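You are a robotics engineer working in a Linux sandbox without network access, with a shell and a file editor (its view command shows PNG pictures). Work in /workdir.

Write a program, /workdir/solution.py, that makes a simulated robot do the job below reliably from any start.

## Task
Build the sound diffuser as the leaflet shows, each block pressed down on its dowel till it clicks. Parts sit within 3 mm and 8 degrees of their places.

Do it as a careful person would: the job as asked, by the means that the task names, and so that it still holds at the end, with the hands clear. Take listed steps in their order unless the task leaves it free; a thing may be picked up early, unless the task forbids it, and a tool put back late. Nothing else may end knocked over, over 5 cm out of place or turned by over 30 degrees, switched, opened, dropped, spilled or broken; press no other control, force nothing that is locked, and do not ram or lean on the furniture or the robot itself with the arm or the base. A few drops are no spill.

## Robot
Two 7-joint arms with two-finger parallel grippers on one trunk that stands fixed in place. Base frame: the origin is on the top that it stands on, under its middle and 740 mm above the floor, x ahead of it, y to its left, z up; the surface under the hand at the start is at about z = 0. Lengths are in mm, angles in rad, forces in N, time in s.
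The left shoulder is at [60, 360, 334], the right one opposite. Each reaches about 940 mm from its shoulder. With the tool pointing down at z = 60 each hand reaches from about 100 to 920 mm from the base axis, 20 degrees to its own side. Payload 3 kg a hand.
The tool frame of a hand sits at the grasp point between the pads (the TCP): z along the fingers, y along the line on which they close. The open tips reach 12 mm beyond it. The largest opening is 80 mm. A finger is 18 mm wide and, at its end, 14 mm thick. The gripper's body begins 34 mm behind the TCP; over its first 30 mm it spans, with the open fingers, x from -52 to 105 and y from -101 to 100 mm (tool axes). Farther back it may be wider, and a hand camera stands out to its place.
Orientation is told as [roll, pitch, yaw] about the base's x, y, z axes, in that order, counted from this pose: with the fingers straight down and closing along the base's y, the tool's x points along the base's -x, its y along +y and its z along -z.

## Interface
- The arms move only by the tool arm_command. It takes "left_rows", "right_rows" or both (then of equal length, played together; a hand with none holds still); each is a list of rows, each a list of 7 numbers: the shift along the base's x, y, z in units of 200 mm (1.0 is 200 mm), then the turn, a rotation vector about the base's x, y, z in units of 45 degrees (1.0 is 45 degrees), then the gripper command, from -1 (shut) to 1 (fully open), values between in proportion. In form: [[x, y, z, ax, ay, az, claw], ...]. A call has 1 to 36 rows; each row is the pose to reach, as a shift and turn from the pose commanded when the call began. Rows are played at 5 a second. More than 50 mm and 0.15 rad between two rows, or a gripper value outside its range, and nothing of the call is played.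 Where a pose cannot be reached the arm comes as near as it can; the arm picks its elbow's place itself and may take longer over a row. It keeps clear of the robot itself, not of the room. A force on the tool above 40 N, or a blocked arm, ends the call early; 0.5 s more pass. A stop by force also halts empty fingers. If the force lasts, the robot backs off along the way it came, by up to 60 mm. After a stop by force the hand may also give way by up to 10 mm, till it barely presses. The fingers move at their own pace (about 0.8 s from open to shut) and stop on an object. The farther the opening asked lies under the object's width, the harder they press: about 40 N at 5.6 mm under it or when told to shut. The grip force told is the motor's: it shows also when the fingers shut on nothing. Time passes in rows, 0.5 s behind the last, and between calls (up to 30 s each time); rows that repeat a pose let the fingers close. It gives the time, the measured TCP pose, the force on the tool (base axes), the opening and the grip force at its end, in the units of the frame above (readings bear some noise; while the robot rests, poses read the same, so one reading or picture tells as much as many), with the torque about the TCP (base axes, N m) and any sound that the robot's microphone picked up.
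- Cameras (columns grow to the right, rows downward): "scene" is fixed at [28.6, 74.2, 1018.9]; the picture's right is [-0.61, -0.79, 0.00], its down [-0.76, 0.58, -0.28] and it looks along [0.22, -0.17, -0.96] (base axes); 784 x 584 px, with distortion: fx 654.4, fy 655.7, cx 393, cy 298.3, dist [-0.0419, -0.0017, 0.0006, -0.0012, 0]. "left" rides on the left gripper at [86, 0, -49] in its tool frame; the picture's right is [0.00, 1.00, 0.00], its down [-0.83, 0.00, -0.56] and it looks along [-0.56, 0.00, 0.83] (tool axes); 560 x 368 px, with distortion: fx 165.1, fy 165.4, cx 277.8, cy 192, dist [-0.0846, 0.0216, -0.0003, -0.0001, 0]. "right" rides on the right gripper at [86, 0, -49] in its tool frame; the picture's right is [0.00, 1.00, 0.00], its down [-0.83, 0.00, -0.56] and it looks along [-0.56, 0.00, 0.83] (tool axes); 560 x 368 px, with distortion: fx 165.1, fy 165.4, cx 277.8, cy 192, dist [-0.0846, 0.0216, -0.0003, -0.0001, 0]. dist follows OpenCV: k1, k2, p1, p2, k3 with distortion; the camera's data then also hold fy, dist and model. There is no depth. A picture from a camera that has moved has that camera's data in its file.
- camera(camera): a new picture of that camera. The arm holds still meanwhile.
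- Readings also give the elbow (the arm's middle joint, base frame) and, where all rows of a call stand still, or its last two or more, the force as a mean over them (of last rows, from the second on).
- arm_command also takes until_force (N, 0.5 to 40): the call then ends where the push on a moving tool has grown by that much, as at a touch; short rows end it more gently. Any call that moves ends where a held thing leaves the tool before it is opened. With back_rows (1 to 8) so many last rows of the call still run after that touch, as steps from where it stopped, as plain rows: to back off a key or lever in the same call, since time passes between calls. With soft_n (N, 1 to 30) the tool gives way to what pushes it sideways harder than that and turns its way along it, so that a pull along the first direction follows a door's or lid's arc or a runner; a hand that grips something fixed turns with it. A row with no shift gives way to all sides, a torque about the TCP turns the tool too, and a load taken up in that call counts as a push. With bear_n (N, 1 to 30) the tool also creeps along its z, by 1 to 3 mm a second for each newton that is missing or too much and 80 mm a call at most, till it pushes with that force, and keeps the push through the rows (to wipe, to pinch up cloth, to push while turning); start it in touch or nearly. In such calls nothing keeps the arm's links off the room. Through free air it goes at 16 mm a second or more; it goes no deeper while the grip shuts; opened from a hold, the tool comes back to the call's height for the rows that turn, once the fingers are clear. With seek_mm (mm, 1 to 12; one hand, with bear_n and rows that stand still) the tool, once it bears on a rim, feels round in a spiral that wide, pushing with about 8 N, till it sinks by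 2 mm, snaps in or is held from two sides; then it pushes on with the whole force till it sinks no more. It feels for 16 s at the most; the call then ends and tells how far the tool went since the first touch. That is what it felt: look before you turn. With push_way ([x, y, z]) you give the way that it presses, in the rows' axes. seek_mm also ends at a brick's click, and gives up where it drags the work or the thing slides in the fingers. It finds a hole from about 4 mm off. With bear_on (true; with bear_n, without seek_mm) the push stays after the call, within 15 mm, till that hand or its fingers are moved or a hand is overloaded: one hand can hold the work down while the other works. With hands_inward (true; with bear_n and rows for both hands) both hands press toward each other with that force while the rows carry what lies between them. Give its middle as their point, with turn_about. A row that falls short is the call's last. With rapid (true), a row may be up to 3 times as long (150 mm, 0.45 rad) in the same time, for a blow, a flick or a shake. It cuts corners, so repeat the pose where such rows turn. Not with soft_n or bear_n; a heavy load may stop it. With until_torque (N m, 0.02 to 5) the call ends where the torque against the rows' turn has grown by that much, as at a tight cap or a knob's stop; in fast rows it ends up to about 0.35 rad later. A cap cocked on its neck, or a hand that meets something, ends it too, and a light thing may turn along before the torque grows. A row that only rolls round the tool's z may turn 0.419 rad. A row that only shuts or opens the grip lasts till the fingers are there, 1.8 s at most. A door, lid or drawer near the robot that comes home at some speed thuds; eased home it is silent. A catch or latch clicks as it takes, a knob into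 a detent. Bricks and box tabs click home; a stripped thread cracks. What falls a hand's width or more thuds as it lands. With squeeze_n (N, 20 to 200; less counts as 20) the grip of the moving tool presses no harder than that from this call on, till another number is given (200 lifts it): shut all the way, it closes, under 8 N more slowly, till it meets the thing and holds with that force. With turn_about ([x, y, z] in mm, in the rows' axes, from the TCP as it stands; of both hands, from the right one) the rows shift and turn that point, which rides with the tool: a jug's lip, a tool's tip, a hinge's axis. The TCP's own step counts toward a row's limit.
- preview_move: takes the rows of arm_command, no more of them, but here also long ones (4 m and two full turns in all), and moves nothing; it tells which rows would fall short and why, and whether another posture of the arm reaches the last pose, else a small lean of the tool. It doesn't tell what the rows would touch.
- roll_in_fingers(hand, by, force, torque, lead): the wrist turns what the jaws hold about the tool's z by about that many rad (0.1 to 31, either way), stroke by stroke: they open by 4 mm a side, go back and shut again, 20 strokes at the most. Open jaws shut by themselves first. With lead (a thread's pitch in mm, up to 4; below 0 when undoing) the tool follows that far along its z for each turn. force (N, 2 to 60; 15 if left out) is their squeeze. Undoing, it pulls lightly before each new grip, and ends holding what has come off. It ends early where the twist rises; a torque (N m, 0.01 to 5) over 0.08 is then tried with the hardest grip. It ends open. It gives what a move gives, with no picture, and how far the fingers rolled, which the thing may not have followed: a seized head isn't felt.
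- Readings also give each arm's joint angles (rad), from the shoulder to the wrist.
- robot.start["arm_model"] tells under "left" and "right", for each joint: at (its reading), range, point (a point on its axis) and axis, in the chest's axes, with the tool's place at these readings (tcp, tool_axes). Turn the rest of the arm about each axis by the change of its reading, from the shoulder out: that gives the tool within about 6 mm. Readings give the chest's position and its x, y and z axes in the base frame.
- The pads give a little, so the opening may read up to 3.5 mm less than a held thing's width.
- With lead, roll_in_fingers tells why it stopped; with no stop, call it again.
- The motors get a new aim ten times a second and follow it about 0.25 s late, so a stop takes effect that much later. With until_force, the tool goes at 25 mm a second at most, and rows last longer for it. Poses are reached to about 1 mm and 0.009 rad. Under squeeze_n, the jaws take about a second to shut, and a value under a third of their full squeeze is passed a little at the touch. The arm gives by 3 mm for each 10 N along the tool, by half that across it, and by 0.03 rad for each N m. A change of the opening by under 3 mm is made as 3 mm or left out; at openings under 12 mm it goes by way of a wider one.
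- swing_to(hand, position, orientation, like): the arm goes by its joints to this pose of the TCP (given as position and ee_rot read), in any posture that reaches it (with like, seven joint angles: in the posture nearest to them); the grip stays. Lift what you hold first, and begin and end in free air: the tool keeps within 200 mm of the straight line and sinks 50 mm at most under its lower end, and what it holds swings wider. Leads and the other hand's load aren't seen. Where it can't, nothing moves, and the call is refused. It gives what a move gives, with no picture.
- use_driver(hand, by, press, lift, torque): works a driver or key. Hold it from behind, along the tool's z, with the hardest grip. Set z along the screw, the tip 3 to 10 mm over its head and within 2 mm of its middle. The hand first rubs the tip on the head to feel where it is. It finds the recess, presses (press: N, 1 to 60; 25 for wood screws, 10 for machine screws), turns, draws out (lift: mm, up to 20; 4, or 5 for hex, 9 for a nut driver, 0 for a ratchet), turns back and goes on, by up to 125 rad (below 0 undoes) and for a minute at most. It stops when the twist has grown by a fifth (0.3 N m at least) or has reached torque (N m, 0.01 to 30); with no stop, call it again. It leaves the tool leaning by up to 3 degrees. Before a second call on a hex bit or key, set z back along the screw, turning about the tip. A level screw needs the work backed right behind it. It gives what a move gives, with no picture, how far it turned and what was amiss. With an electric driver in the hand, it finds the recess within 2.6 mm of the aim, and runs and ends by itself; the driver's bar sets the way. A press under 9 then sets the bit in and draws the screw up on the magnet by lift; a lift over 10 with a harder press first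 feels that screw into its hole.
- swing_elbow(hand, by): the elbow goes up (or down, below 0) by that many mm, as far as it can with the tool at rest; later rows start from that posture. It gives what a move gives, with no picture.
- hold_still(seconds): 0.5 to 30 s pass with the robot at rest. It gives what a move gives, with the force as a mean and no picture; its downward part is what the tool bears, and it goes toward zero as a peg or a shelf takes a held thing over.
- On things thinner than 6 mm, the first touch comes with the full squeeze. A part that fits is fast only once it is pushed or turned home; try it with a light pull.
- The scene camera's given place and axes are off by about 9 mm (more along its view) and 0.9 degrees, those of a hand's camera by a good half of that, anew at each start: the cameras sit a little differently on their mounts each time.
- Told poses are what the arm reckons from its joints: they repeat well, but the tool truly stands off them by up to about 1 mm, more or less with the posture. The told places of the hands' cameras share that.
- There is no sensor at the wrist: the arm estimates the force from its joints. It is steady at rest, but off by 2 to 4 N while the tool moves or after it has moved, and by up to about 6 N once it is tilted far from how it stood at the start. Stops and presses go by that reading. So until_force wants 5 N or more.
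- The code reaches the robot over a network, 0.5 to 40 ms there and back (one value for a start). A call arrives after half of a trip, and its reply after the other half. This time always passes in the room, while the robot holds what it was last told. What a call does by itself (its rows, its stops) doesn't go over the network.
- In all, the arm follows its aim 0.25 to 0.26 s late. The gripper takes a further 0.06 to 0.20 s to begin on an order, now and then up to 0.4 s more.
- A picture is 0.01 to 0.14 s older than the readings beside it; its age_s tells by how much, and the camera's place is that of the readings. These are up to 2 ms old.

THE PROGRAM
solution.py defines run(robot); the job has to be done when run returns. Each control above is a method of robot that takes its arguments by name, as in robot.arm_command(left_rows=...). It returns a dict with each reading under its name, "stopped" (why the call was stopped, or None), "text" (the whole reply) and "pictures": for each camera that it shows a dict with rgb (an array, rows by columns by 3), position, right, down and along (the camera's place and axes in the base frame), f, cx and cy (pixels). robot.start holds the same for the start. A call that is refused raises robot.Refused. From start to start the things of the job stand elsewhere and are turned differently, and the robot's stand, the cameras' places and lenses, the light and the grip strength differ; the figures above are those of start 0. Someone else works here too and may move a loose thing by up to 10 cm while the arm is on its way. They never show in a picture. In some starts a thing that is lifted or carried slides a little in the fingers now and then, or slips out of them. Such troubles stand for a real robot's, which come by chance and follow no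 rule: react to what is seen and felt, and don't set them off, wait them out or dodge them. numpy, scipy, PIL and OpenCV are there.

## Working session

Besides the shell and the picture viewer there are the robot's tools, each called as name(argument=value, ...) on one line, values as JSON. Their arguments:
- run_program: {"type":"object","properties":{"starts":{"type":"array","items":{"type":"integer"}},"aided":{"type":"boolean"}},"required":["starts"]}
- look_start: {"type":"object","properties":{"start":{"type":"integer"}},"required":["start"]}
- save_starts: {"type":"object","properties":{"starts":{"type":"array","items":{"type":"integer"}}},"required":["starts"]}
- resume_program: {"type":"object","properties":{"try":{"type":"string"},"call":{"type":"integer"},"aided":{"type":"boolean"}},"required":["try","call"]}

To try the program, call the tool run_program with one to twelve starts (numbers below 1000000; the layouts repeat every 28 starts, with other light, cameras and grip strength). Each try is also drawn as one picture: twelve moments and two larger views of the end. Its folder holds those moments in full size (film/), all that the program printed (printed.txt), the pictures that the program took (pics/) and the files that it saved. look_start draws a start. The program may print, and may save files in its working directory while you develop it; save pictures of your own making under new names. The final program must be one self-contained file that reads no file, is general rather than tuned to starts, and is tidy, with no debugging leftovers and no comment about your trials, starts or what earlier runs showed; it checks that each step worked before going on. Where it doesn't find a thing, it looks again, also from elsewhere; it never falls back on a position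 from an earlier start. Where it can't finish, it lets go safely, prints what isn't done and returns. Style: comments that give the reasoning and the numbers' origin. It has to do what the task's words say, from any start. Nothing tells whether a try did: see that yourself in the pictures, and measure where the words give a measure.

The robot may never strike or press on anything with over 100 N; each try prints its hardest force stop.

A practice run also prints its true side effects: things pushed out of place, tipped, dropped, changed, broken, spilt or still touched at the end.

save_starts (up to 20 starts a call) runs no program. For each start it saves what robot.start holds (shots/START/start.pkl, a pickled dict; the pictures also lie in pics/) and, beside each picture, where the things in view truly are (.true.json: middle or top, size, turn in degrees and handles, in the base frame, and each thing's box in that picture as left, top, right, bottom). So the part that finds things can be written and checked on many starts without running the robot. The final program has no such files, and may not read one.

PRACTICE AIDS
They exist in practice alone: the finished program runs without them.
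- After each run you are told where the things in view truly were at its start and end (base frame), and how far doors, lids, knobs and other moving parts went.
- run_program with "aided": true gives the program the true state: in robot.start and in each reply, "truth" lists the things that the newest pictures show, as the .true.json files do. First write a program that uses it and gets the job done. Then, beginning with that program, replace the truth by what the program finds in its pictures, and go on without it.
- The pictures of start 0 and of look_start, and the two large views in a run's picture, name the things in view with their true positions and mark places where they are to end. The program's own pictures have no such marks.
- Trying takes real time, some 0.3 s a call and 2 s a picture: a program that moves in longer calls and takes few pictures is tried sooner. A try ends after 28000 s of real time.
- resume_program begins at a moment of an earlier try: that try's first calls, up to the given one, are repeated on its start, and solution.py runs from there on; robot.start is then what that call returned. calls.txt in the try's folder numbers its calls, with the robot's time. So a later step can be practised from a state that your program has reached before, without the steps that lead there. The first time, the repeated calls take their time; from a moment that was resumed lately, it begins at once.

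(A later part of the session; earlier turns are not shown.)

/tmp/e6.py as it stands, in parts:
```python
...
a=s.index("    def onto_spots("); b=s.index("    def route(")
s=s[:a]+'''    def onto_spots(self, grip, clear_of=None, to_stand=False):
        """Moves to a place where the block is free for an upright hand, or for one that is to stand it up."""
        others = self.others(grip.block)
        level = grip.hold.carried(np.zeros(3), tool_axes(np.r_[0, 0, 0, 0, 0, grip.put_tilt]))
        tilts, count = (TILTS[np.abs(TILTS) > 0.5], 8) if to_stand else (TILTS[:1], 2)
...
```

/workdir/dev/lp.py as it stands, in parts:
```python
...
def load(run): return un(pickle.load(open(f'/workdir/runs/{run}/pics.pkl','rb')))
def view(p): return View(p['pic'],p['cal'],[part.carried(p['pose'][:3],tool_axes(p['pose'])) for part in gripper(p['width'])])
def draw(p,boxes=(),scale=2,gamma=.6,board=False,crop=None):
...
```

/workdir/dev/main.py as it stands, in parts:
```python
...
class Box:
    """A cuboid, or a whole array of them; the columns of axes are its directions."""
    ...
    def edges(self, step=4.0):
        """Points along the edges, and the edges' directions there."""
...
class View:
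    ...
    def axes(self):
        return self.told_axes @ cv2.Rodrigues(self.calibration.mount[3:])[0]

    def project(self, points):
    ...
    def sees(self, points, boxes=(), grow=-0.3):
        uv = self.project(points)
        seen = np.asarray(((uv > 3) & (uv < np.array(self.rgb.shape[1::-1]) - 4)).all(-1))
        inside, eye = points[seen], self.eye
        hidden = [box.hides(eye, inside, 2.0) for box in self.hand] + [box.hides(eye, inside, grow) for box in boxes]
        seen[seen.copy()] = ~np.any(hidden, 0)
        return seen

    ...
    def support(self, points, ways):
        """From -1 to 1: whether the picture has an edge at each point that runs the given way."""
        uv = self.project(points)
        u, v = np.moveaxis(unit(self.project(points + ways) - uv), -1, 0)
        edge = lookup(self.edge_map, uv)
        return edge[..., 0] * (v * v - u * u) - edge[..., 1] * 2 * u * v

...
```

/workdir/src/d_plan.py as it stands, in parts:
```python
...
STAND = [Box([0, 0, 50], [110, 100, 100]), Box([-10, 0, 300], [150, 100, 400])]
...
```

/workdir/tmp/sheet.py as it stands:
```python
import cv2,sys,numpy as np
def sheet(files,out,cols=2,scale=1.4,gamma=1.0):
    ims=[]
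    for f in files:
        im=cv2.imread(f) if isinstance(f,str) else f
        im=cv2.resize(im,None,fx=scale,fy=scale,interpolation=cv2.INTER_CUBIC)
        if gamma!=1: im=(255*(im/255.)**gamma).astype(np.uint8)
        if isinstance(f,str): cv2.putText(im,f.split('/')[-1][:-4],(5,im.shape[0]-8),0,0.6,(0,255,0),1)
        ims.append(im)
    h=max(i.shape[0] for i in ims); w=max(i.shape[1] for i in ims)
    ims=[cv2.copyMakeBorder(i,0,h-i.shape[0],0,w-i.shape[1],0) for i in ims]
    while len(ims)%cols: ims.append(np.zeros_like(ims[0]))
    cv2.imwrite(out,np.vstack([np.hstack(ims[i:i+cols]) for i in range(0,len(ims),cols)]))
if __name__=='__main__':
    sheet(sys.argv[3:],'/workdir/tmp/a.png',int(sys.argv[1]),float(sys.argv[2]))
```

```bash
cd /workdir/runs; grep -B14 "slid too far" 020_start6/trace.txt | cut -c1-220 | head -120; sed -n 268,330p ../src/b_vision.py
```

```text
   pic 14 pick
  follow pale [ 209.12 -249.89   15.99] d [-0.54  0.32  0.03] score 0.60 sure 6.0 
    111.8 l 1 [ 209.12 -249.89  147.     -3.08    0.      0.  ]  err [ 0.18  0.89 -0.5  -0.05] F [ 1.2 -1.2  0.3] w 54.1  
    116.3 l 20 [ 209.12 -249.89   50.49   -3.08    0.      0.  ] {'until_force': 10} err [ 0.38  0.59 -0.59 -0.05] F [ 0.9 -1.5 -0.3] w 54.1  
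   pic 15 pick
  follow pale [ 209.39 -250.24   17.49] d [ 0.27 -0.35  1.5 ] score 0.57 sure 6.0 
    117.2 l 1 [ 209.39 -250.24   50.49   -3.09    0.      0.  ]  err [ 0.21  0.94 -0.29 -0.24] F [ 1.  -2.3  0.8] w 54.1  
    118.7 l 5 [ 209.39 -250.24   29.89   -3.09    0.      0.  ] {'until_force': 10} err [ 0.31 -0.06 -0.09 -0.24] F [ 2.1 -2.6  0.6] w 54.1  
   pic 16 pick
  follow pale [ 209.34 -250.46   17.98] d [-0.05 -0.22  0.48] score 0.66 sure 6.0 
    119.9 l 1 [ 209.39 -250.24   29.89   -3.09    0.      0.  ]  err [ 0.41  0.04 -0.09 -0.24] F [ 2.1 -2.6  0.5] w 37.5  
    122.2 l 9 [ 303.13 -155.85  159.9    -3.11    0.     -0.  ]  err [ 0.17  0.85 -0.7  -0.26] F [ 0.6 -2.  -0.8] w 37.0  
   pic 17 check_hold
  hold [-0.59  0.11 16.69] pitch 0.24 score 0.92
TROUBLE a pale block has slid too far in the fingers to be pressed
--
   pic 31 pick
  follow pale [ 81.85 149.41  14.07] d [ 0.07 -0.06 -0.34] score 0.53 sure 2.6 
    264.6 r 1 [ 81.85 149.41 147.     1.94   0.    -0.  ]  err [ 0.25  0.49 -0.6  -0.19] F [-0.4 -0.7  0.8] w 54.1  
    269.1 r 20 [ 81.85 149.41  48.57   1.94   0.    -0.  ] {'until_force': 10} err [ 0.55  0.49 -0.37 -0.19] F [-1.7 -1.8  2. ] w 54.1  
   pic 32 pick
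  follow pale [ 81.47 149.99  12.88] d [-0.38  0.58 -1.18] score 0.69 sure 2.6 
    269.9 r 1 [ 81.47 149.99  48.57   1.93   0.     0.  ]  err [ 0.03  0.21 -0.47 -0.08] F [-2.6 -0.3  1.3] w 54.1  
    271.5 r 5 [ 81.47 149.99  25.28   1.93   0.     0.  ] {'until_force': 10} err [ 0.13  1.01 -0.48 -0.08] F [-1.8 -0.5  1.6] w 54.1  
   pic 33 pick
  follow pale [ 81.06 150.76  13.11] d [-0.41  0.77  0.23] score 0.64 sure 2.6 
    273.2 r 1 [ 81.47 149.99  25.28   1.93   0.     0.  ]  err [ 0.23  0.81 -0.58 -0.08] F [-2.2  0.9  0.4] w 37.5  
    276.8 r 15 [260.29  -0.42 159.9    1.6    0.    -0.  ]  err [ 0.21  0.02 -1.1  -0.01] F [-0.5  1.   0.5] w 37.0  
   pic 34 check_hold
  hold [-0.85  0.46 17.03] pitch -1.50 score 0.71
TROUBLE a pale block has slid too far in the fingers to be pressed
--
   pic 52 pick
  follow pale [ 303.14 -146.21   39.91] d [-0.21  1.61 -0.41] score 0.74 sure 4.3 
    367.2 r 1 [ 303.39 -139.58  150.49    1.6     0.01    0.56]  err [1.01 0.18 0.11 0.18] F [-3.5  0.2  1.3] w 54.1  
    370.3 r 13 [ 303.39 -139.58   86.17    1.6     0.01    0.56] {'until_force': 10} err [1.21 0.58 0.43 0.18] F [-3.3  0.7  2.8] w 54.1  
   pic 53 pick
  follow pale [ 303.15 -145.98   39.96] d [0.   0.24 0.05] score 0.75 sure 4.3 
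    371.1 r 1 [ 303.36 -139.35   86.17    1.61    0.01    0.56]  err [ 1.14  0.35  0.53 -0.09] F [-3.4  0.6  2.8] w 54.1  
    373.2 r 8 [ 303.   -139.36   50.45    1.61    0.01    0.56] {'until_force': 10} err [ 0.9   0.46  0.05 -0.09] F [-1.5 -1.9  0.3] w 54.1  
   pic 54 pick
  follow pale [ 302.91 -146.15   40.03] d [-0.24 -0.17  0.07] score 0.75 sure 4.3 
    375.0 r 1 [ 303.   -139.36   50.45    1.61    0.01    0.56]  err [ 1.    0.26  1.15 -0.09] F [-2.6 -0.5  0.2] w 37.3  
    377.3 r 9 [ 303.9  -155.02  159.9     1.6     0.     -0.  ]  err [ 1.1   0.32  0.8  -0.  ] F [-0.1 -1.2  0.1] w 37.0  
   pic 55 check_hold
  hold [-3.05  0.59 17.45] pitch -5.85 score 0.81
TROUBLE a pale block has slid too far in the fingers to be pressed
--
   pic 62 pick
  follow pale [511.92 173.84  11.81] d [-0.22  0.29 -0.15] score 0.77 sure 4.3 
    416.9 r 1 [511.92 173.84 147.    -1.05   0.     0.  ]  err [ 0.88 -0.04 -0.4  -0.02] F [-0.7 -0.9  0.2] w 54.1  
    421.6 r 21 [511.92 173.84  46.31  -1.05   0.     0.  ] {'until_force': 10} err [ 1.38  0.26 -0.51 -0.02] F [ 0.5 -1.4 -0.1] w 54.1  
   pic 63 pick
  follow pale [513.01 173.1   12.33] d [ 1.09 -0.74  0.52] score 0.79 sure 4.3 
    422.4 r 1 [513.01 173.1   46.31  -1.04  -0.     0.  ]  err [ 1.49  0.3  -0.41  0.25] F [ 0.5 -1.1  0.9] w 54.1  
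    423.9 r 5 [513.01 173.1   24.73  -1.04  -0.     0.  ] {'until_force': 10} err [ 0.99  0.5  -0.43  0.25] F [-1.6  0.4  1. ] w 54.1  
   pic 64 pick
  follow pale [513.31 172.92  13.2 ] d [ 0.3  -0.19  0.87] score 0.73 sure 4.3 
    425.2 r 1 [513.01 173.1   24.73  -1.04  -0.     0.  ]  err [ 1.09  0.4  -0.53  0.25] F [-1.6  0.2  1.1] w 37.5  
    428.8 r 15 [ 303.8  -155.08  159.9     0.03    0.     -0.  ]  err [ 0.7   0.28 -0.9   0.06] F [ 0.2 -1.5  0.5] w 37.0  
   pic 65 check_hold
  hold [-1.38  0.57 16.35] pitch -2.02 score 0.75
TROUBLE a pale block has slid too far in the fingers to be pressed
--
   pic 100 pick
  follow pale [ 195.41 -160.16   33.05] d [ 0.71  0.11 -0.05] score 0.66 sure 5.9 
    649.5 l 1 [ 195.37 -160.54  147.62   -3.43   -0.01   -0.  ]  err [ 0.43 -0.56  0.18  0.33] F [ 0.4 -1.   0.4] w 54.1  
    653.3 l 16 [ 195.37 -160.54   68.33   -3.43   -0.01   -0.  ] {'until_force': 10} err [ 0.33 -0.76  0.87  0.33] F [ 0.6 -0.7  2.4] w 54.1  
   pic 101 pick
  follow pale [ 194.64 -160.4    32.85] d [-0.77 -0.24 -0.2 ] score 0.76 sure 5.9 
    654.1 l 1 [ 194.6  -160.78   68.33   -3.42   -0.01   -0.  ]  err [-0.   -0.52  0.37  0.17] F [ 1.4 -0.7  0.9] w 54.1  
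    655.7 l 5 [ 194.66 -160.54   45.25   -3.42   -0.01   -0.  ] {'until_force': 10} err [-0.46 -0.56  0.65  0.17] F [-0.1 -1.  -0.5] w 54.1  
   pic 102 pick
  follow pale [ 194.41 -160.01   33.34] d [-0.24  0.39  0.49] score 0.69 sure 5.9 
    656.9 l 1 [ 194.66 -160.54   45.25   -3.42   -0.01   -0.  ]  err [-0.26 -0.26  0.15  0.17] F [ 0.1 -0.8  0.8] w 37.5  
    661.2 l 19 [ 304.36 -155.7   159.9    -1.55    0.     -0.  ]  err [ 0.14 -0.9   0.4  -0.19] F [ 0.7 -2.7 -0.7] w 36.8  
   pic 103 check_hold
  hold [-0.32  0.48 22.79] pitch -0.42 score 0.74
TROUBLE a pale block has slid too far in the fingers to be pressed
--
   pic 110 pick
  follow pale [ 104.06 -163.79   12.65] d [ 0.05 -0.25 -0.26] score 0.59 sure 5.9 
    697.8 l 1 [ 104.06 -163.79  147.     -2.09    0.     -0.  ]  err [-0.46 -0.61 -0.1   0.03] F [ 0.8 -2.8 -0.3] w 53.8  
    702.3 l 20 [ 104.06 -163.79   47.15   -2.09    0.     -0.  ] {'until_force': 10} err [ 0.34 -0.61  0.15  0.03] F [-0.1 -2.6  0.5] w 53.8  
   pic 111 pick
  follow pale [ 104.27 -163.97   12.99] d [ 0.21 -0.18  0.34] score 0.66 sure 5.9 
    703.1 l 1 [ 104.27 -163.97   47.15   -2.09    0.     -0.  ]  err [ 0.13 -0.33  0.25  0.19] F [-0.3 -2.6  0.6] w 53.8  
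    704.6 l 5 [ 104.27 -163.97   25.39   -2.09    0.     -0.  ] {'until_force': 10} err [-0.07 -0.53 -0.09  0.19] F [ 1.4 -1.9  1.2] w 53.8  
   pic 112 pick
  follow pale [ 104.01 -164.45   13.35] d [-0.26 -0.48  0.37] score 0.76 sure 5.9 
    705.7 l 1 [ 104.27 -163.97   25.39   -2.09    0.     -0.  ]  err [ 0.03 -0.43 -0.09  0.19] F [ 1.4 -1.7  1.2] w 37.5  
    708.5 l 11 [261.76  -0.42 159.9   -1.55   0.     0.  ]  err [-0.16  0.12  0.1   0.08] F [ 1.1 -1.7  1.3] w 36.8  
   pic 113 check_hold
  hold [-1.03  0.53 20.12] pitch -0.39 score 0.85
TROUBLE a pale block has slid too far in the fingers to be pressed
--
   pic 142 pick
  follow pale [304.29 -45.3   33.5 ] d [ 0.42  0.99 -0.41] score 0.77 sure 6.1 
    871.6 l 1 [304.29 -45.3  147.    -1.43   0.     0.  ]  err [-0.09  0.2   0.6   0.15] F [ 1.  -1.7  0.1] w 54.1  
    875.4 l 16 [304.29 -45.3   68.    -1.43   0.     0.  ] {'until_force': 10} err [ 0.21 -0.1   0.5   0.1 ] F [ 1.2 -2.4  0.2] w 54.1  
   pic 143 pick
  follow pale [304.18 -45.88  33.37] d [-0.11 -0.58 -0.14] score 0.63 sure 6.1 
    876.2 l 1 [304.18 -45.88  68.    -1.42   0.    -0.  ]  err [0.32 0.58 0.5  0.24] F [ 1.5 -2.1 -0.2] w 54.1  
    877.7 l 5 [304.18 -45.88  45.77  -1.42   0.    -0.  ] {'until_force': 10} err [ 0.42 -0.02  1.03  0.24] F [ 0.5 -0.7  1.3] w 54.1  
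   pic 144 pick
  follow pale [304.5  -46.08  33.14] d [ 0.31 -0.2  -0.23] score 0.62 sure 6.1 
    879.4 l 1 [304.18 -45.88  45.77  -1.42   0.    -0.  ]  err [ 0.32 -0.02  0.83  0.24] F [ 0.4 -0.6  1.2] w 37.3  
    883.5 l 18 [263.68  -6.68 159.9   -3.13   0.     0.  ]  err [-0.38  0.08  0.7   0.24] F [ 0.5 -2.7  0.1] w 36.8  
   pic 145 check_hold
  hold [-0.83  0.08 18.46] pitch 0.04 score 0.83
TROUBLE a pale block has slid too far in the fingers to be pressed
    seen = np.array([view.sees(space, known) for view in views])
    vote = sum(shown * likeness(view, space, kind) for view, shown in zip(views, seen)) / (seen.sum(0) + 0.3)
    vote[np.any([space[..., 2] < 0] + [box.distance(space) == 0 for box in known], 0)] = -1
    shape = Block(kind, [0, 0, 0], np.eye(3))
    skin = Box([0, 0, 0], 2 * shape.half - 7).edges(14)[0]
    rim, ways = shape.edges(11)
    outward = np.sign(rim) * (np.abs(rim) > shape.half - 0.1)   # the normals of the two faces at each edge

    def cells(points):
        return tuple(np.moveaxis(np.clip(np.rint((points - corner) / step), 0, np.array(vote.shape) - 1).astype(int), -1, 0))

    def rate(centres, spins):
        turned = spins.as_matrix().transpose(0, 2, 1)
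        points, along = centres[:, None] + rim @ turned, ways @ turned
        support, total, at = 0, 30, cells(points)
        for view, unhidden in zip(views, seen):
            eye = spins.apply(view.eye - centres, inverse=True)
            shown = (((eye[:, None] - rim) * outward).max(-1) > 0) & unhidden[at]
            support, total = support + (view.support(points, along) * shown).sum(1), total + shown.sum(1)
        return vote[cells(centres[:, None] + skin @ turned)].mean(1) + WEIGHT * support / total

    odds = np.maximum(ndimage.gaussian_filter(np.maximum(vote, 0), 1.5), 0.01) ** 6
    odds *= (vote >= 0) & (np.linalg.norm((space - near)[..., :2], axis=-1) < reach)
    centres = rng.choice(space.reshape(-1, 3), count, p=odds.ravel() / odds.sum())
    # Most blocks come to rest on a face or an edge, and on the bench; so most first guesses do, too.
    yaws, rolls, tilts = rng.uniform(0, 2 * np.pi, (3, count))
    sort = rng.integers(5, size=count)
    axes = turn(yaws, rolls * (sort > 2), np.choose(sort, [0, np.pi / 2, tilts, np.pi / 2, tilts]))
    centres[::2, 2] = 2 + np.abs(axes[::2, 2]) @ shape.half
    spins = Rotation.from_matrix(axes)
    best = np.argsort(-rate(centres, spins))
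    for keep, spread in zip(np.geomspace(count / 6, 12, 14).astype(int), np.geomspace(5, 1, 14)):
        brood = count // keep // 2
        parents = np.repeat(best[:keep], brood)
        size = spread * rng.uniform(0.3, 1.3, (len(parents), 1))
        size[::brood] = 0
        centres = centres[parents] + size * rng.normal(size=(len(parents), 3))
        spins = Rotation.from_rotvec(size / shape.half.max() * rng.normal(size=(len(parents), 3))) * spins[parents]
        ratings = rate(centres, spins).reshape(keep, brood)
        best = (ratings.argmax(1) + brood * np.arange(keep))[np.argsort(-ratings.max(1))]
    found = []
    for centre, axes in zip(centres[best], spins[best].as_matrix()):
        found.append(confirmed(Block(kind, centre, axes), views, known, lean=0.1))
        found.append(confirmed(found[-1].levelled(), views, known))
    return max(found, key=lambda block: block.score + 0.04 * block.level)


WEIGHT = 1.5
RING = np.array([[np.cos(angle), np.sin(angle), 0] for angle in np.arange(8) * np.pi / 4])


def find_hole(block, views, others):
    """Weigh the block's two ends, a dark middle against a plain face, and turn its axes to suit."""
    for view, end in itertools.product(views, (1, -1)):
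        middle = block.centre + end * block.half[2] * block.axes[:, 2]
        points = middle + np.vstack([1.5 * RING, 10 * RING]) @ block.axes.T    # within and around the 8 mm hole
        facing, distance = end * block.axes[:, 2] @ unit(view.eye - middle), np.linalg.norm(view.eye - middle)
        shaded = end * block.axes[2, 2] > 0.5 and distance < 230    # so near, the camera's shadow looks like a hole
        if facing > 0.25 and not shaded and view.sees(points, others).all():
            light = view.colour(points).sum(1) + 15
            contrast = 1 - light[:8].mean() / np.median(light[8:])
            pixels = facing * (view.focus[0] * 4 / distance) ** 2
            block.sure -= end * min(1, pixels / 5) * np.clip((contrast - 0.1) / 0.06, -1, 2)
```

```bash
cd /workdir/runs; grep -E "^(MOVE|TROUBLE|DROP|STOCK)|PREVIEW|tumbled" 020_start25/trace.txt | cut -c1-200 | tail -42; grep -h -E "STUCK|LOOP" /tmp/mc1.txt /tmp/mc2.txt | cut -c1-200; cat /tmp/mc1.txt /tmp/mc2.txt | wc -l; cat ../dev/s3.py
```

```text
TROUBLE a pale block has slid too far in the fingers to be pressed
STOCK [0, 0, 0, 0] 4 1s d(360,-326,52)0.75/3.0 d(366,198,54)0.63/3.7 d(366,123,53)0.61/6.2 d(360,-401,52)0.61/1.8 d(366,273,53)0.60/2.5 r(284,-325,41)0.85/4.0 r(360,-250,41)0.80/5.2 r(285,-401,41)0.65
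MOVE right pale [224.77 122.6   17.17] [224.77 122.6   29.57   1.57   0.    -0.  ] 54.0 -> 17 [205.57 -54.57  44.9    1.49   0.     0.  ] cost 3.4 cpu 145
MOVE left red [ 284.98 -325.71   41.24] [ 284.99 -325.71   78.64   -3.08    0.     -0.  ] 54.0 -> None [500.   256.    74.9   -1.05   0.    -0.  ] cost 4.6 cpu 162
MOVE left red [ 285.24 -401.1    41.55] [ 285.24 -401.1    72.95   -3.14   -0.     -0.  ] 54.0 -> None [ 284.   -320.     68.9    -3.67    0.      0.  ] cost 3.2 cpu 186
DROP red row 12 11 at [ 283.58 -320.44   94.1 ]
TROUBLE test drop
  tumbled red pics 93 n 4 [ 283.88 -320.14  119.1 ] 130 -> [ 285.08 -323.36   39.62] tilt 0 lean 0 score 0.77 6s TRUE d [-0.08  2.36  1.88] tilt 0
  tumbled red pics 97 n 8 [ 285.08 -323.36   39.62] 45 -> [ 285.1  -322.11   42.24] tilt 0 lean 0 score 0.75 6s TRUE d [-0.1   1.11 -0.74] tilt 0
STOCK [0, 0, 0, 0] 8 15s d(360,-326,52)0.75/3.0 d(366,198,54)0.63/3.7 d(366,123,53)0.61/6.2 d(360,-401,52)0.61/1.8 d(366,273,53)0.60/2.5 r(360,-250,41)0.80/5.2 h(123,223,19)L0.81/1.0 h(291,198,28)0.78
MOVE left red [ 285.1  -322.11   42.24] [ 285.07 -322.01   73.64   -0.52   -0.     -0.  ] 54.0 -> None [  92.   -140.     68.9    -2.09    0.     -0.  ] cost 3.2 cpu 223
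DROP red row 4 25 at [ 285.84 -321.53  172.93]
TROUBLE test drop
  tumbled red pics 104 n 4 [ 285.64 -322.03  197.93] 130 -> [ 290.87 -330.93   40.09] tilt 0 lean 0 score 0.77 6s TRUE d [0.13 1.93 1.41] tilt 0
  tumbled red pics 108 n 8 [ 290.9  -331.24   39.49] 45 -> [ 290.96 -329.84   42.12] tilt 0 lean 0 score 0.77 7s TRUE d [ 0.04  0.84 -0.62] tilt 0
STOCK [0, 0, 0, 0] 8 17s d(360,-326,52)0.75/3.0 d(366,198,54)0.63/3.7 d(366,123,53)0.61/6.2 d(360,-401,52)0.61/1.8 d(366,273,53)0.60/2.5 r(360,-250,41)0.80/5.2 h(123,223,19)L0.81/1.0 h(291,198,28)0.78
MOVE left red [ 290.96 -329.84   42.12] [ 290.89 -329.73   73.52   -3.59    0.      0.  ] 54.0 -> None [  68.   -152.     68.9    -2.09    0.      0.  ] cost 3.2 cpu 254
MOVE right honey [ 209.91 -401.     28.17] [ 202.96 -400.98   52.22   -0.     -0.      0.79] 54.0 -> None [218.95 148.    49.05   3.14   0.     0.79] cost 7.3 cpu 269
DROP honey row 4 31 at [ 209.92 -400.86  160.18]
TROUBLE test drop
  tumbled honey pics 120 n 4 [ 210.11 -401.23  185.11] 130 -> [ 191.87 -389.3    32.89] tilt 15 lean 15 score 0.69 5s TRUE d [0.13 0.3  0.11] tilt 14
  tumbled honey pics 123 n 7 [ 191.87 -389.3    32.89] 45 -> [ 192.51 -388.77   32.87] tilt 14 lean 14 score 0.65 5s TRUE d [-0.51 -0.23  0.13] tilt 14
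STOCK [0, 0, 0, 0] 7 13s d(360,-326,52)0.75/3.0 d(366,198,54)0.63/3.7 d(366,123,53)0.61/6.2 d(360,-401,52)0.61/1.8 d(366,273,53)0.60/2.5 r(360,-250,41)0.80/5.2 h(123,223,19)L0.81/1.0 h(291,198,28)0.78
MOVE left honey [ 192.51 -388.77   32.87] [ 197.88 -388.29   50.89   -3.03   -0.01   -0.51] 54.0 -> None [224.   135.25  43.8   -4.71   0.    -0.26] cost 6.1 cpu 292
MOVE left pale [ 210.03 -325.77   15.96] [ 202.49 -326.09   27.97   -3.1     0.     -0.52] 54.0 -> None [ 274.27 -146.9    69.51   -2.09    0.     -0.52] cost 12.9 cpu 305
MOVE left pale [ 278.06 -140.65   58.44] [ 278.06 -140.65   70.84   -2.1     0.     -0.  ] 54.0 -> 2 [322.86 -65.55  44.9   -1.65   0.     0.  ] cost 3.4 cpu 306
TROUBLE no pale block can be taken
STOCK [0, 0, 0, 0] 4 1s d(360,-326,52)0.75/3.0 d(366,198,54)0.63/3.7 d(366,123,53)0.61/6.2 d(360,-401,52)0.61/1.8 d(366,273,53)0.60/2.5 r(360,-250,41)0.80/5.2 h(123,223,19)L0.81/1.0 h(291,198,28)0.78/
TROUBLE no pale block can be taken
STOCK [0, 0, 0, 0] 4 1s d(360,-326,52)0.75/3.0 d(366,198,54)0.63/3.7 d(366,123,53)0.61/6.2 d(360,-401,52)0.61/1.8 d(366,273,53)0.60/2.5 r(360,-250,41)0.80/5.2 h(123,223,19)L0.81/1.0 h(291,198,28)0.78/
TROUBLE no pale block can be taken
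STOCK [0, 0, 0, 0] 4 1s d(360,-326,52)0.75/3.0 d(366,198,54)0.63/3.7 d(366,123,53)0.61/6.2 d(360,-401,52)0.61/1.8 d(366,273,53)0.60/2.5 r(360,-250,41)0.80/5.2 h(123,223,19)L0.81/1.0 h(291,198,28)0.78/
TROUBLE no pale block can be taken
STOCK [0, 0, 0, 0] 4 1s d(360,-326,52)0.75/3.0 d(366,198,54)0.63/3.7 d(366,123,53)0.61/6.2 d(360,-401,52)0.61/1.8 d(366,273,53)0.60/2.5 r(360,-250,41)0.80/5.2 h(123,223,19)L0.81/1.0 h(291,198,28)0.78/
TROUBLE no pale block can be taken
STOCK [0, 0, 0, 0] 4 1s d(360,-326,52)0.75/3.0 d(366,198,54)0.63/3.7 d(366,123,53)0.61/6.2 d(360,-401,52)0.61/1.8 d(366,273,53)0.60/2.5 r(360,-250,41)0.80/5.2 h(123,223,19)L0.81/1.0 h(291,198,28)0.78/
TROUBLE no pale block can be taken
STOCK [0, 0, 0, 0] 4 1s d(360,-326,52)0.75/3.0 d(366,198,54)0.63/3.7 d(366,123,53)0.61/6.2 d(360,-401,52)0.61/1.8 d(366,273,53)0.60/2.5 r(360,-250,41)0.80/5.2 h(123,223,19)L0.81/1.0 h(291,198,28)0.78/
TROUBLE no pale block can be taken
STOCK [0, 0, 0, 0] 4 1s d(360,-326,52)0.75/3.0 d(366,198,54)0.63/3.7 d(366,123,53)0.61/6.2 d(360,-401,52)0.61/1.8 d(366,273,53)0.60/2.5 r(360,-250,41)0.80/5.2 h(123,223,19)L0.81/1.0 h(291,198,28)0.78/
TROUBLE no pale block can be taken
TROUBLE the pale blocks could not all be put on
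4 3 STUCK pale [114. -44.  14.] U 3 1s
4 6 LOOP honey [269. 269.  21.] L 4 118s Rh(269,269)0>(116,-32)0L Rh(116,-32)-15>(116,-32)-15L Rh(116,-32)-15>(116,-32)-15L Rh(116,-32)-15>(116,-32)-15L Rh(116,-32)-15>(116,-32)-15L Rh(116,-32)-15>(11
3 2 STUCK dark [ 308. -225.   21.] L 14 6s Ld(360,268)0 Ld(360,119)0 Ld(360,-401)-15
5 1 STUCK pale [ 203. -202.   15.] D 2 1s Rp(215,193)0
5 2 STUCK dark [318.  74.  21.] L 13 9s Ld(366,268)0 Ld(365,119)0 Ld(360,-325)0 Ld(360,-400)-15
6 15 LOOP dark [321. 243.  52.] D 13 499s Ld(321,242)-35>(80,160)55L Rd(80,160)45>(80,160)45L Rd(80,160)45>(80,160)45L Rd(80,160)45>(80,160)45L Rd(80,160)45>(80,160)45L Rd(80,160)45>(80,160)45L Rd(80,
6 19 LOOP dark [ 375. -232.   52.] D 14 309s Rd(374,-231)-40>(80,160)50L Rd(80,160)45>(80,160)45L Rd(80,160)45>(80,160)45L Rd(80,160)45>(80,160)45L Rd(80,160)45>(80,160)45L Rd(80,160)45>(80,160)45L Rd
126
from mc import *
B,n=case(int(sys.argv[1]),int(sys.argv[2])); b=B.bench
for _ in range(int(sys.argv[3])): B.advance(kind_of(B))
print(B.txt); blk=B.track
G=b.grips(blk,b.others(blk)); seen=set()
for g in G:
    key=(g.arm.name,round(g.put_tilt,2),g.upright,len(g.blockers))
    if key in seen: continue
    seen.add(key); M=b.onto_spots(g) if g.upright and not g.blockers else []
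    print(key,g.pose,[(m.pose,b.route(g.arm,g.pose,m.pose,gripper(g.width)+FITTINGS+[g.hold]) is not None) for m in M])
```

View /workdir/runs/020_start25/film.png

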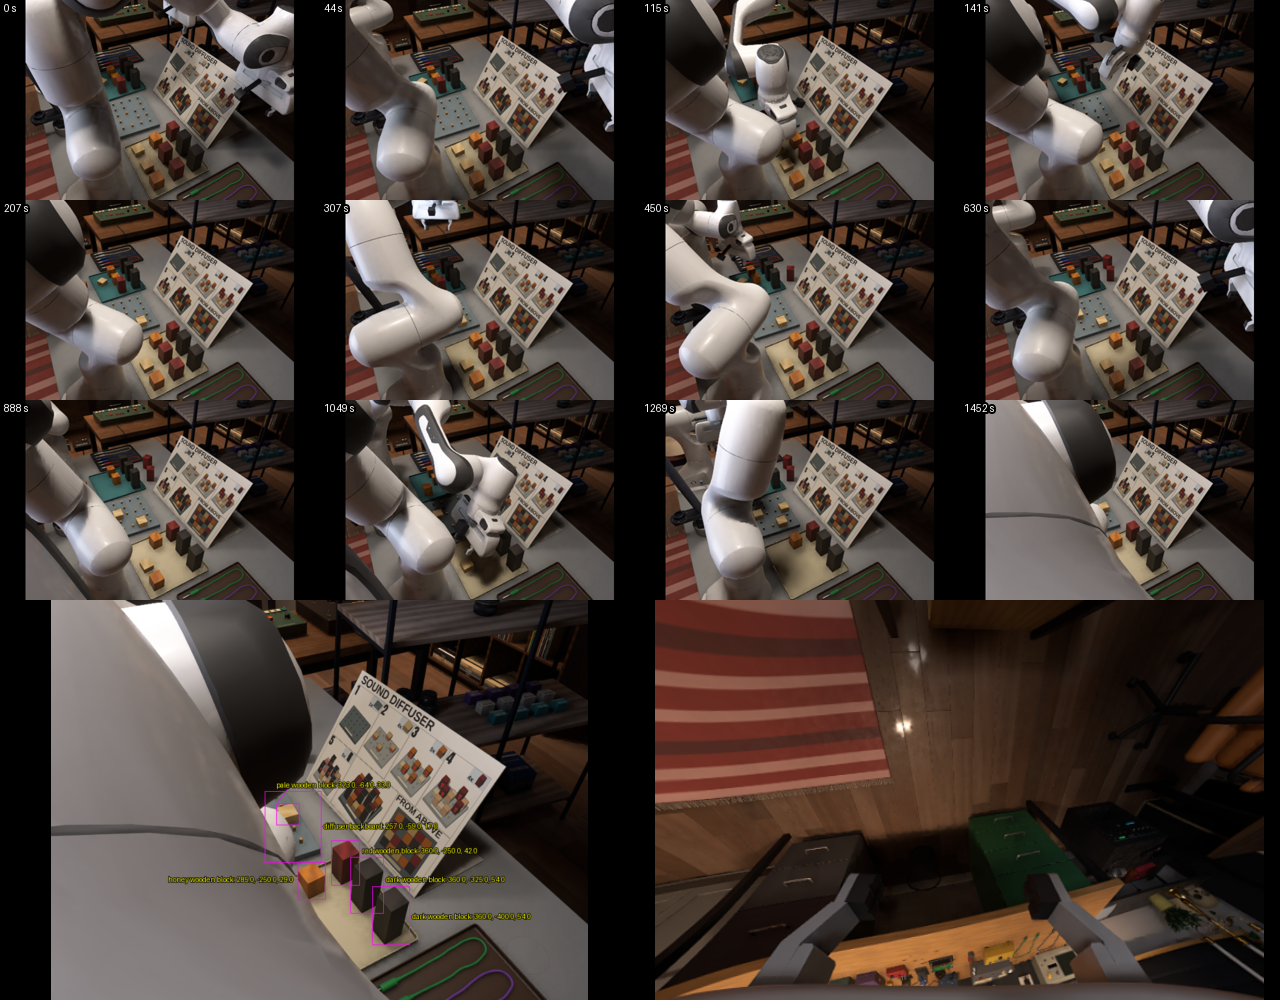

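```bash
cd /workdir/dev; grep -n -E "^(MOVE|TROUBLE|DROP)|tumbled" ../runs/020_start25/trace.txt | cut -c1-190 | head -24; cat > t1.py <<'E'
from lp import *
P=load('020_start25'); 
p=P[-3]; print([(b.kind,b.centre,np.degrees(np.arctan2(b.axes[1,0],b.axes[0,0]))) for b in p['blocks'] if b.kind=='pale'], p['board'].place)
best=sorted(range(len(P)),key=lambda i:np.linalg.norm(np.array(P[i]['pic']['position'])-[60,0,100]))
ims=[];seen=[]
for i in best:
    e=np.array(P[i]['pic']['position'])
    if all(np.linalg.norm(e-s)>40 for s in seen) and view(P[i]).sees(np.array([[40.,0,30]]))[0]:
        seen.append(e); ims.append(draw(P[i],STAND,scale=2)); print(i,e)
    if len(ims)==4: break
im=np.vstack([np.hstack(ims[:2]),np.hstack(ims[2:])]); cv2.imwrite('/tmp/a.png',cv2.resize(im,None,fx=.7,fy=.7,interpolation=cv2.INTER_AREA))
E
python t1.py
```

```text
37:MOVE left pale [ 210.15 -250.69   15.93] [ 210.15 -250.69   28.33   -3.08    0.      0.  ] 54.0 -> 9 [ 277.01 -138.32   44.9    -3.22    0.     -0.  ] cost 4.1 cpu 47
51:DROP pale row 6 10 at [ 243.25 -193.71  147.3 ]
53:TROUBLE test drop
66:  tumbled pale pics 21 n 4 [ 243.87 -193.31  172.2 ] 130 -> [ 216.44 -240.96   13.68] tilt 1 lean 1 score 0.66 6s TRUE d [0.56 0.96 2.82] tilt 0
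75:  tumbled pale pics 25 n 8 [ 216.44 -240.96   13.68] 45 -> [ 217.23 -239.9    17.17] tilt 0 lean 0 score 0.64 4s TRUE d [-0.23 -0.1  -0.67] tilt 0
79:MOVE left pale [ 217.23 -239.9    17.17] [ 217.23 -239.9    29.57    0.06   -0.     -0.  ] 54.0 -> 9 [ 277.2  -138.13   44.9    -1.65    0.     -0.  ] cost 4.6 cpu 63
118:MOVE right pale [ 65.02 144.49  13.29] [ 65.02 144.49  25.69   4.07  -0.    -0.  ] 54.0 -> 17 [205.21 -55.23  44.9    3.07   0.    -0.  ] cost 5.2 cpu 66
133:DROP pale row 7 17 at [140.87  69.44 147.3 ]
135:TROUBLE test drop
148:  tumbled pale pics 39 n 4 [141.27  69.84 172.2 ] 130 -> [114.75  96.55  13.96] tilt 0 lean 0 score 0.68 4s TRUE d [-0.75  0.45 -1.46] tilt 0
157:  tumbled pale pics 42 n 7 [114.75  96.55  13.96] 45 -> [114.67  96.96  13.63] tilt 0 lean 0 score 0.72 3s TRUE d [-0.67  0.04 -1.13] tilt 0
159:MOVE right pale [114.67  96.96  13.63] [114.61  96.97  26.03   3.84   0.     0.  ] 54.0 -> 17 [205.67 -55.23  44.9    3.07   0.     0.  ] cost 4.9 cpu 78
165:TROUBLE the hand met something on its way down to a pale block
178:  tumbled pale pics 47 n 4 [114.67  96.96  13.63] 130 -> [114.87  97.26  13.87] tilt 1 lean 1 score 0.66 4s TRUE d [-0.87 -0.26 -1.37] tilt 0
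187:  tumbled pale pics 50 n 7 [114.87  97.26  13.87] 45 -> [114.42  97.28  13.48] tilt 0 lean 0 score 0.68 4s TRUE d [-0.42 -0.28 -0.98] tilt 0
189:MOVE right pale [114.42  97.28  13.48] [121.9  103.61  25.73   3.84   0.    -0.27] 54.0 -> 17 [215.42 -55.22  44.8    3.06   0.    -0.26] cost 8.5 cpu 90
197:TROUBLE a pale block is no longer where it was
210:  tumbled pale pics 56 n 4 [114.42  97.28  13.48] 130 -> [108.85  14.52  13.19] tilt 0 lean 0 score 0.73 4s TRUE d [-0.85  0.48 -0.69] tilt 0
217:  tumbled pale pics 59 n 7 [108.85  14.52  13.19] 45 -> [109.15  14.43  13.54] tilt 0 lean 0 score 0.66 3s TRUE d [-1.15  0.57 -1.04] tilt 0
219:MOVE right red [291.82 123.24  41.33] [291.82 123.24  72.73   3.08   0.    -0.  ] 54.0 -> None [464.   148.    68.9    2.62   0.    -0.  ] cost 2.4 cpu 114
243:MOVE right pale [224.51 220.99  16.49] [224.51 220.99  28.89   0.52   0.    -0.  ] 54.0 -> 10 [250.8   20.13  44.9    1.49   0.    -0.  ] cost 5.5 cpu 129
259:TROUBLE a pale block has slid too far in the fingers to be pressed
283:MOVE right pale [224.77 122.6   17.17] [224.77 122.6   29.57   1.57   0.    -0.  ] 54.0 -> 17 [205.57 -54.57  44.9    1.49   0.     0.  ] cost 3.4 cpu 145
322:MOVE left red [ 284.98 -325.71   41.24] [ 284.99 -325.71   78.64   -3.08    0.     -0.  ] 54.0 -> None [500.   256.    74.9   -1.05   0.    -0.  ] cost 4.6 cpu 162
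[('pale', array([109.15,  14.43,  13.54]), np.float64(147.85122010557012))] [257.91 -60.29  -0.08]
111 [112. -78. 148.]
112 [113.1 -77.3 195.3]
49 [115.3 -43.2 231.8]
58 [ 108.4 -125.7  231.7]
```

View /tmp/a.png

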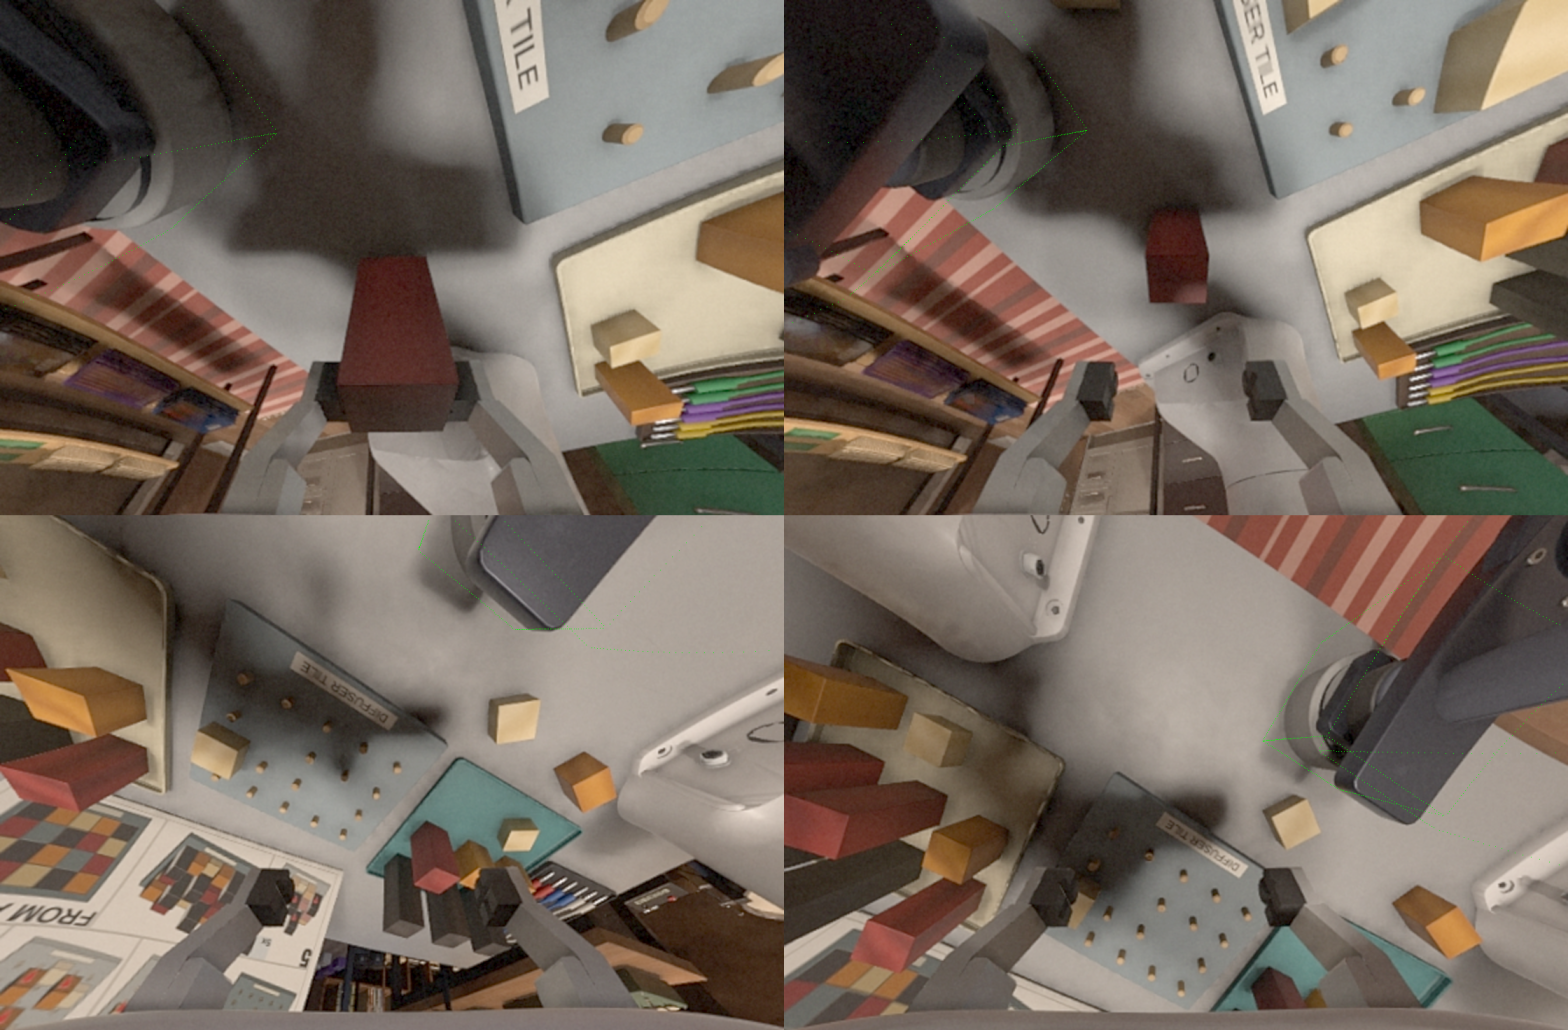

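```bash
cd /workdir/dev; cat > t1.py <<'E'
from lp import *
ims=[]
for r in ['020_start6','020_start8','020_start22','020_start9']:
    P=load(r); pts=np.array([[0,0,0.],[60,0,110],[-40,0,130],[-40,0,250]]); seen=[]
    def sc(i):
        v=view(P[i]); 
        return v.sees(pts).sum()*1000-np.abs((v.project(pts[1:2])[0]-[280,150])).sum()
    print(r,P[0]['pic'].keys())
    for i in sorted(range(0,len(P)),key=sc)[::-1]:
        e=np.array(P[i]['pic']['position'])
        if all(np.linalg.norm(e-s)>150 for s in seen):
            seen.append(e); ims.append(draw(P[i],STAND,scale=1,gamma=.5)); print(i,e)
        if len(seen)==3: break
im=np.vstack([np.hstack(ims[k:k+3]) for k in range(0,12,3)]); cv2.imwrite('/tmp/a.png',im)
E
python t1.py
```

```text
020_start6 dict_keys(['position', 'right', 'down', 'along', 'f', 'cx', 'cy', 'fy', 'dist', 'model', 'age_s', 'rgb'])
324 [255.3 123.5 261.3]
391 [ 322.1 -161.   253. ]
267 [ 461.1 -421.4  258. ]
020_start8 dict_keys(['position', 'right', 'down', 'along', 'f', 'cx', 'cy', 'fy', 'dist', 'model', 'age_s', 'rgb'])
31 [169.6 -60.8 340.7]
95 [-22.4 121.8 300.8]
8 [290.    0.1 420.8]
020_start22 dict_keys(['position', 'right', 'down', 'along', 'f', 'cx', 'cy', 'fy', 'dist', 'model', 'age_s', 'rgb'])
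64 [524.  570.7 146.4]
58 [ 111.7 -108.8  246.8]
207 [170.7  59.7 338.7]
020_start9 dict_keys(['position', 'right', 'down', 'along', 'f', 'cx', 'cy', 'fy', 'dist', 'model', 'age_s', 'rgb'])
274 [366.4  21.6 252.7]
288 [198.8  97.6 278.2]
245 [146.1 235.3 241.4]
```

View /tmp/a.png

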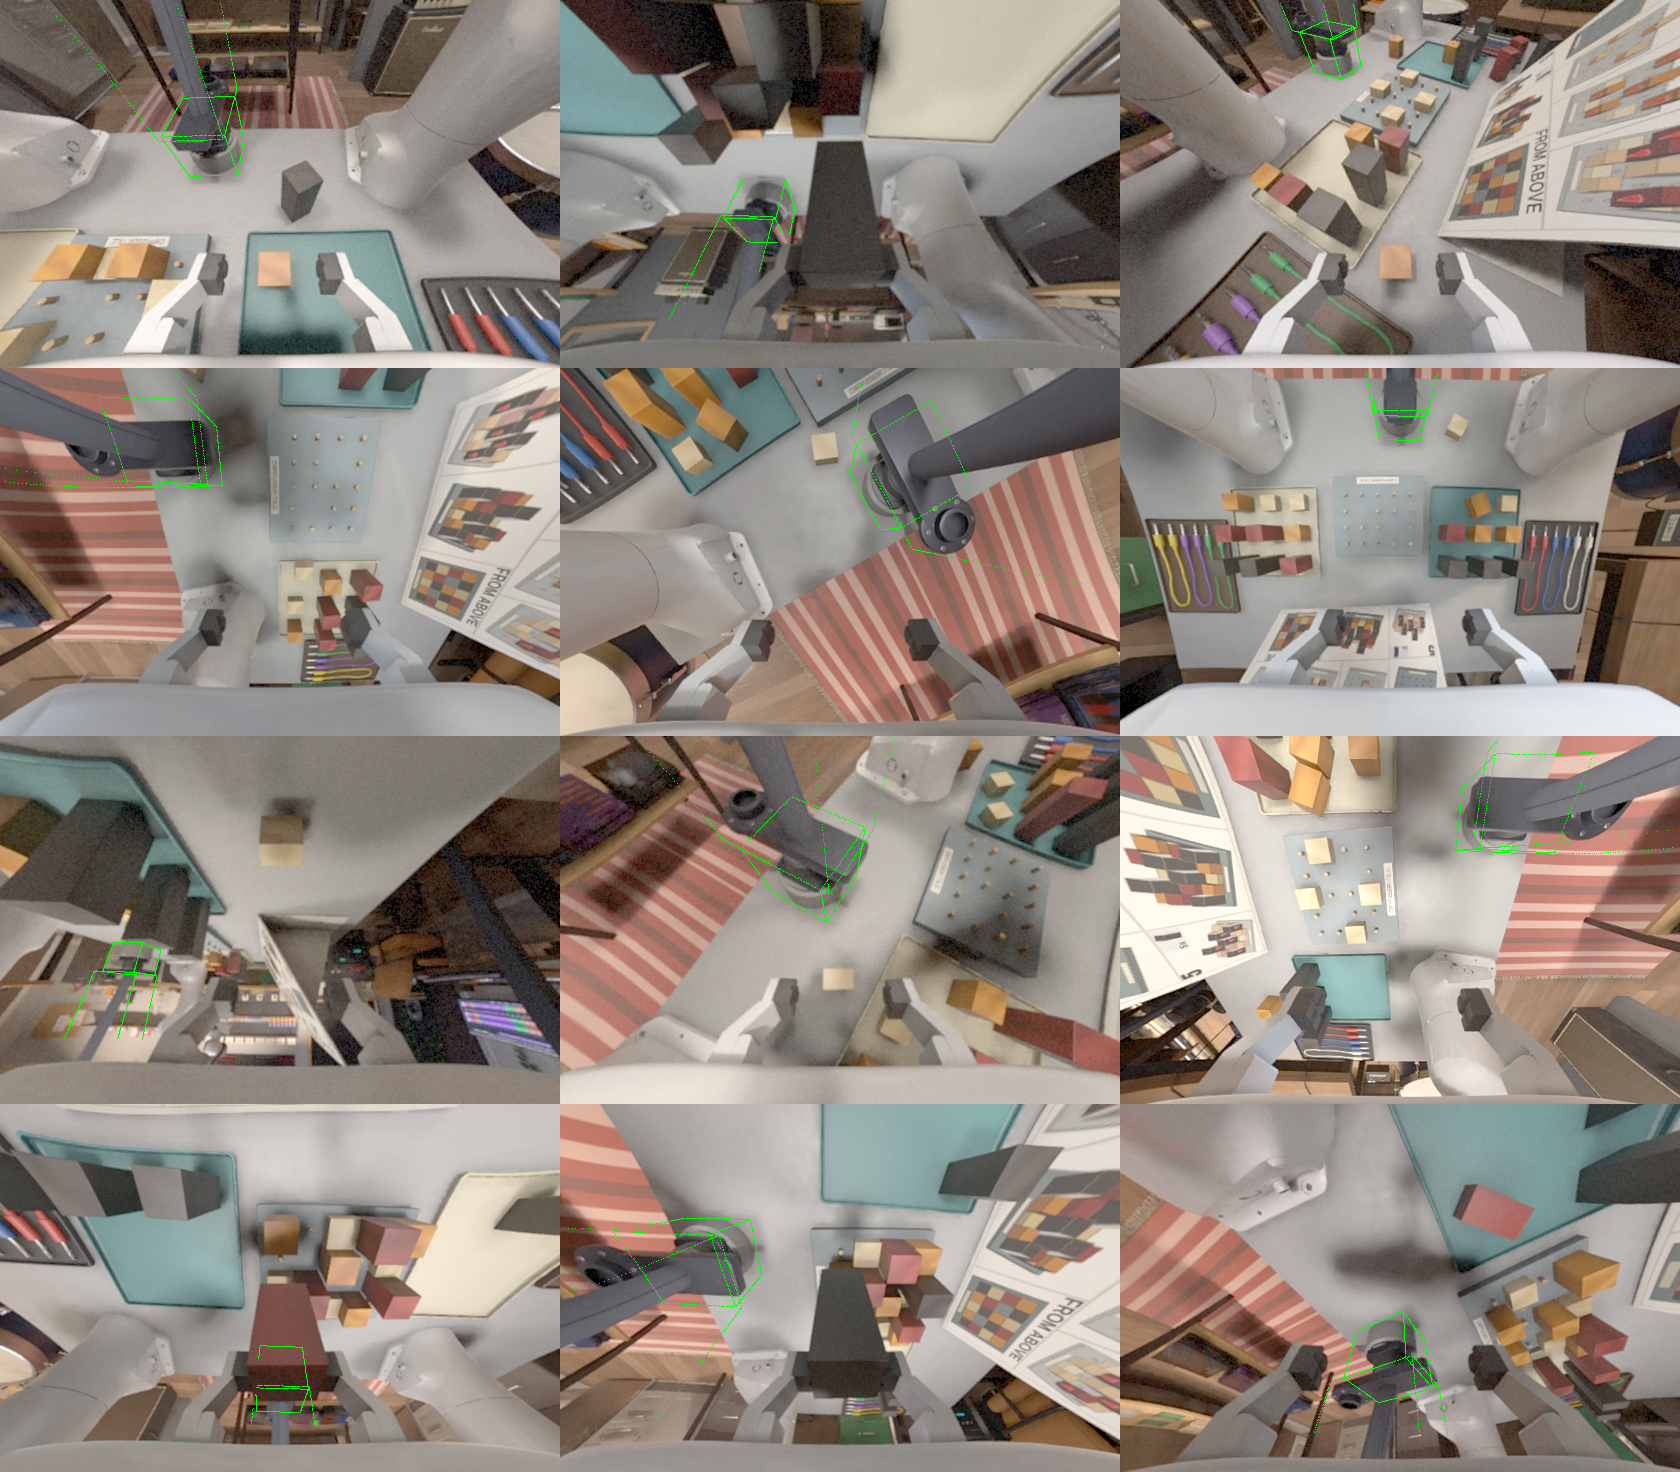

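```bash
cd /workdir/dev; cat > t2.py <<'E'
from lp import *
sel=[('020_start8',95),('020_start8',31),('020_start22',58),('020_start9',288),('020_start6',324),('020_start25',112)]
try: P=pickle.load(open('/tmp/standpics.pkl','rb'))
except:
    P=[load(r)[i] for r,i in sel]; pickle.dump(P,open('/tmp/standpics.pkl','wb'))
V=[view(p) for p in P]
def plate(n):
    x1,y0,y1,z=n
    b=Box([(x1-40)/2,(y0+y1)/2,z],[x1+40,y1-y0,0]); p,w=b.edges(4); k=p[:,0]>-39
    return p[k],w[k]
best=[]
for z in range(90,150,3):
  for x1 in range(45,80,3):
    for h in range(22,45,2):
        p,w=plate((x1,-h,h,z)); best.append((sum((v.support(p,w)*v.sees(p)).mean() for v in V),x1,h,z))
print(sorted(best)[::-1][:5])
best=[]
for r in range(35,62):
  for z in range(0,60,3):
    a=np.linspace(0,6.28,40); p=np.c_[r*np.cos(a),r*np.sin(a),0*a+z]; w=np.c_[-np.sin(a),np.cos(a),0*a]
    best.append((sum((v.support(p,w)*v.sees(p)).mean() for v in V),r,z))
print(np.array(sorted(best)[::-1][:5]))
S=[Box([0,0,20],[100,100,40]),Box([-15,0,112],[150,64,24]),Box([-10,0,310],[50,44,400])]
ims=[]
for p,v in zip(P,V):
    c=v.project(np.array([[0,0,100.]]))[0].astype(int); x0=np.clip(c[0]-110,0,340); y0=np.clip(c[1]-90,0,188)
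    ims.append(draw(p,S,scale=3,gamma=.4,crop=(x0,y0,x0+220,y0+180)))
cv2.imwrite('/tmp/a.png',cv2.resize(np.vstack([np.hstack(ims[:3]),np.hstack(ims[3:])]),None,fx=.8,fy=.8,interpolation=cv2.INTER_AREA))
E
python t2.py
```

```text
[(np.float64(2.8635005682330497), 72, 26, 105), (np.float64(2.830800560969505), 75, 26, 105), (np.float64(2.629178344473278), 69, 26, 105), (np.float64(2.574503699034576), 78, 26, 105), (np.float64(2.5169509781164736), 72, 26, 108)]
[[ 1.25 49.    0.  ]
 [ 1.25 50.    0.  ]
 [ 1.21 50.    3.  ]
 [ 1.14 51.    3.  ]
 [ 1.1  50.   45.  ]]
```

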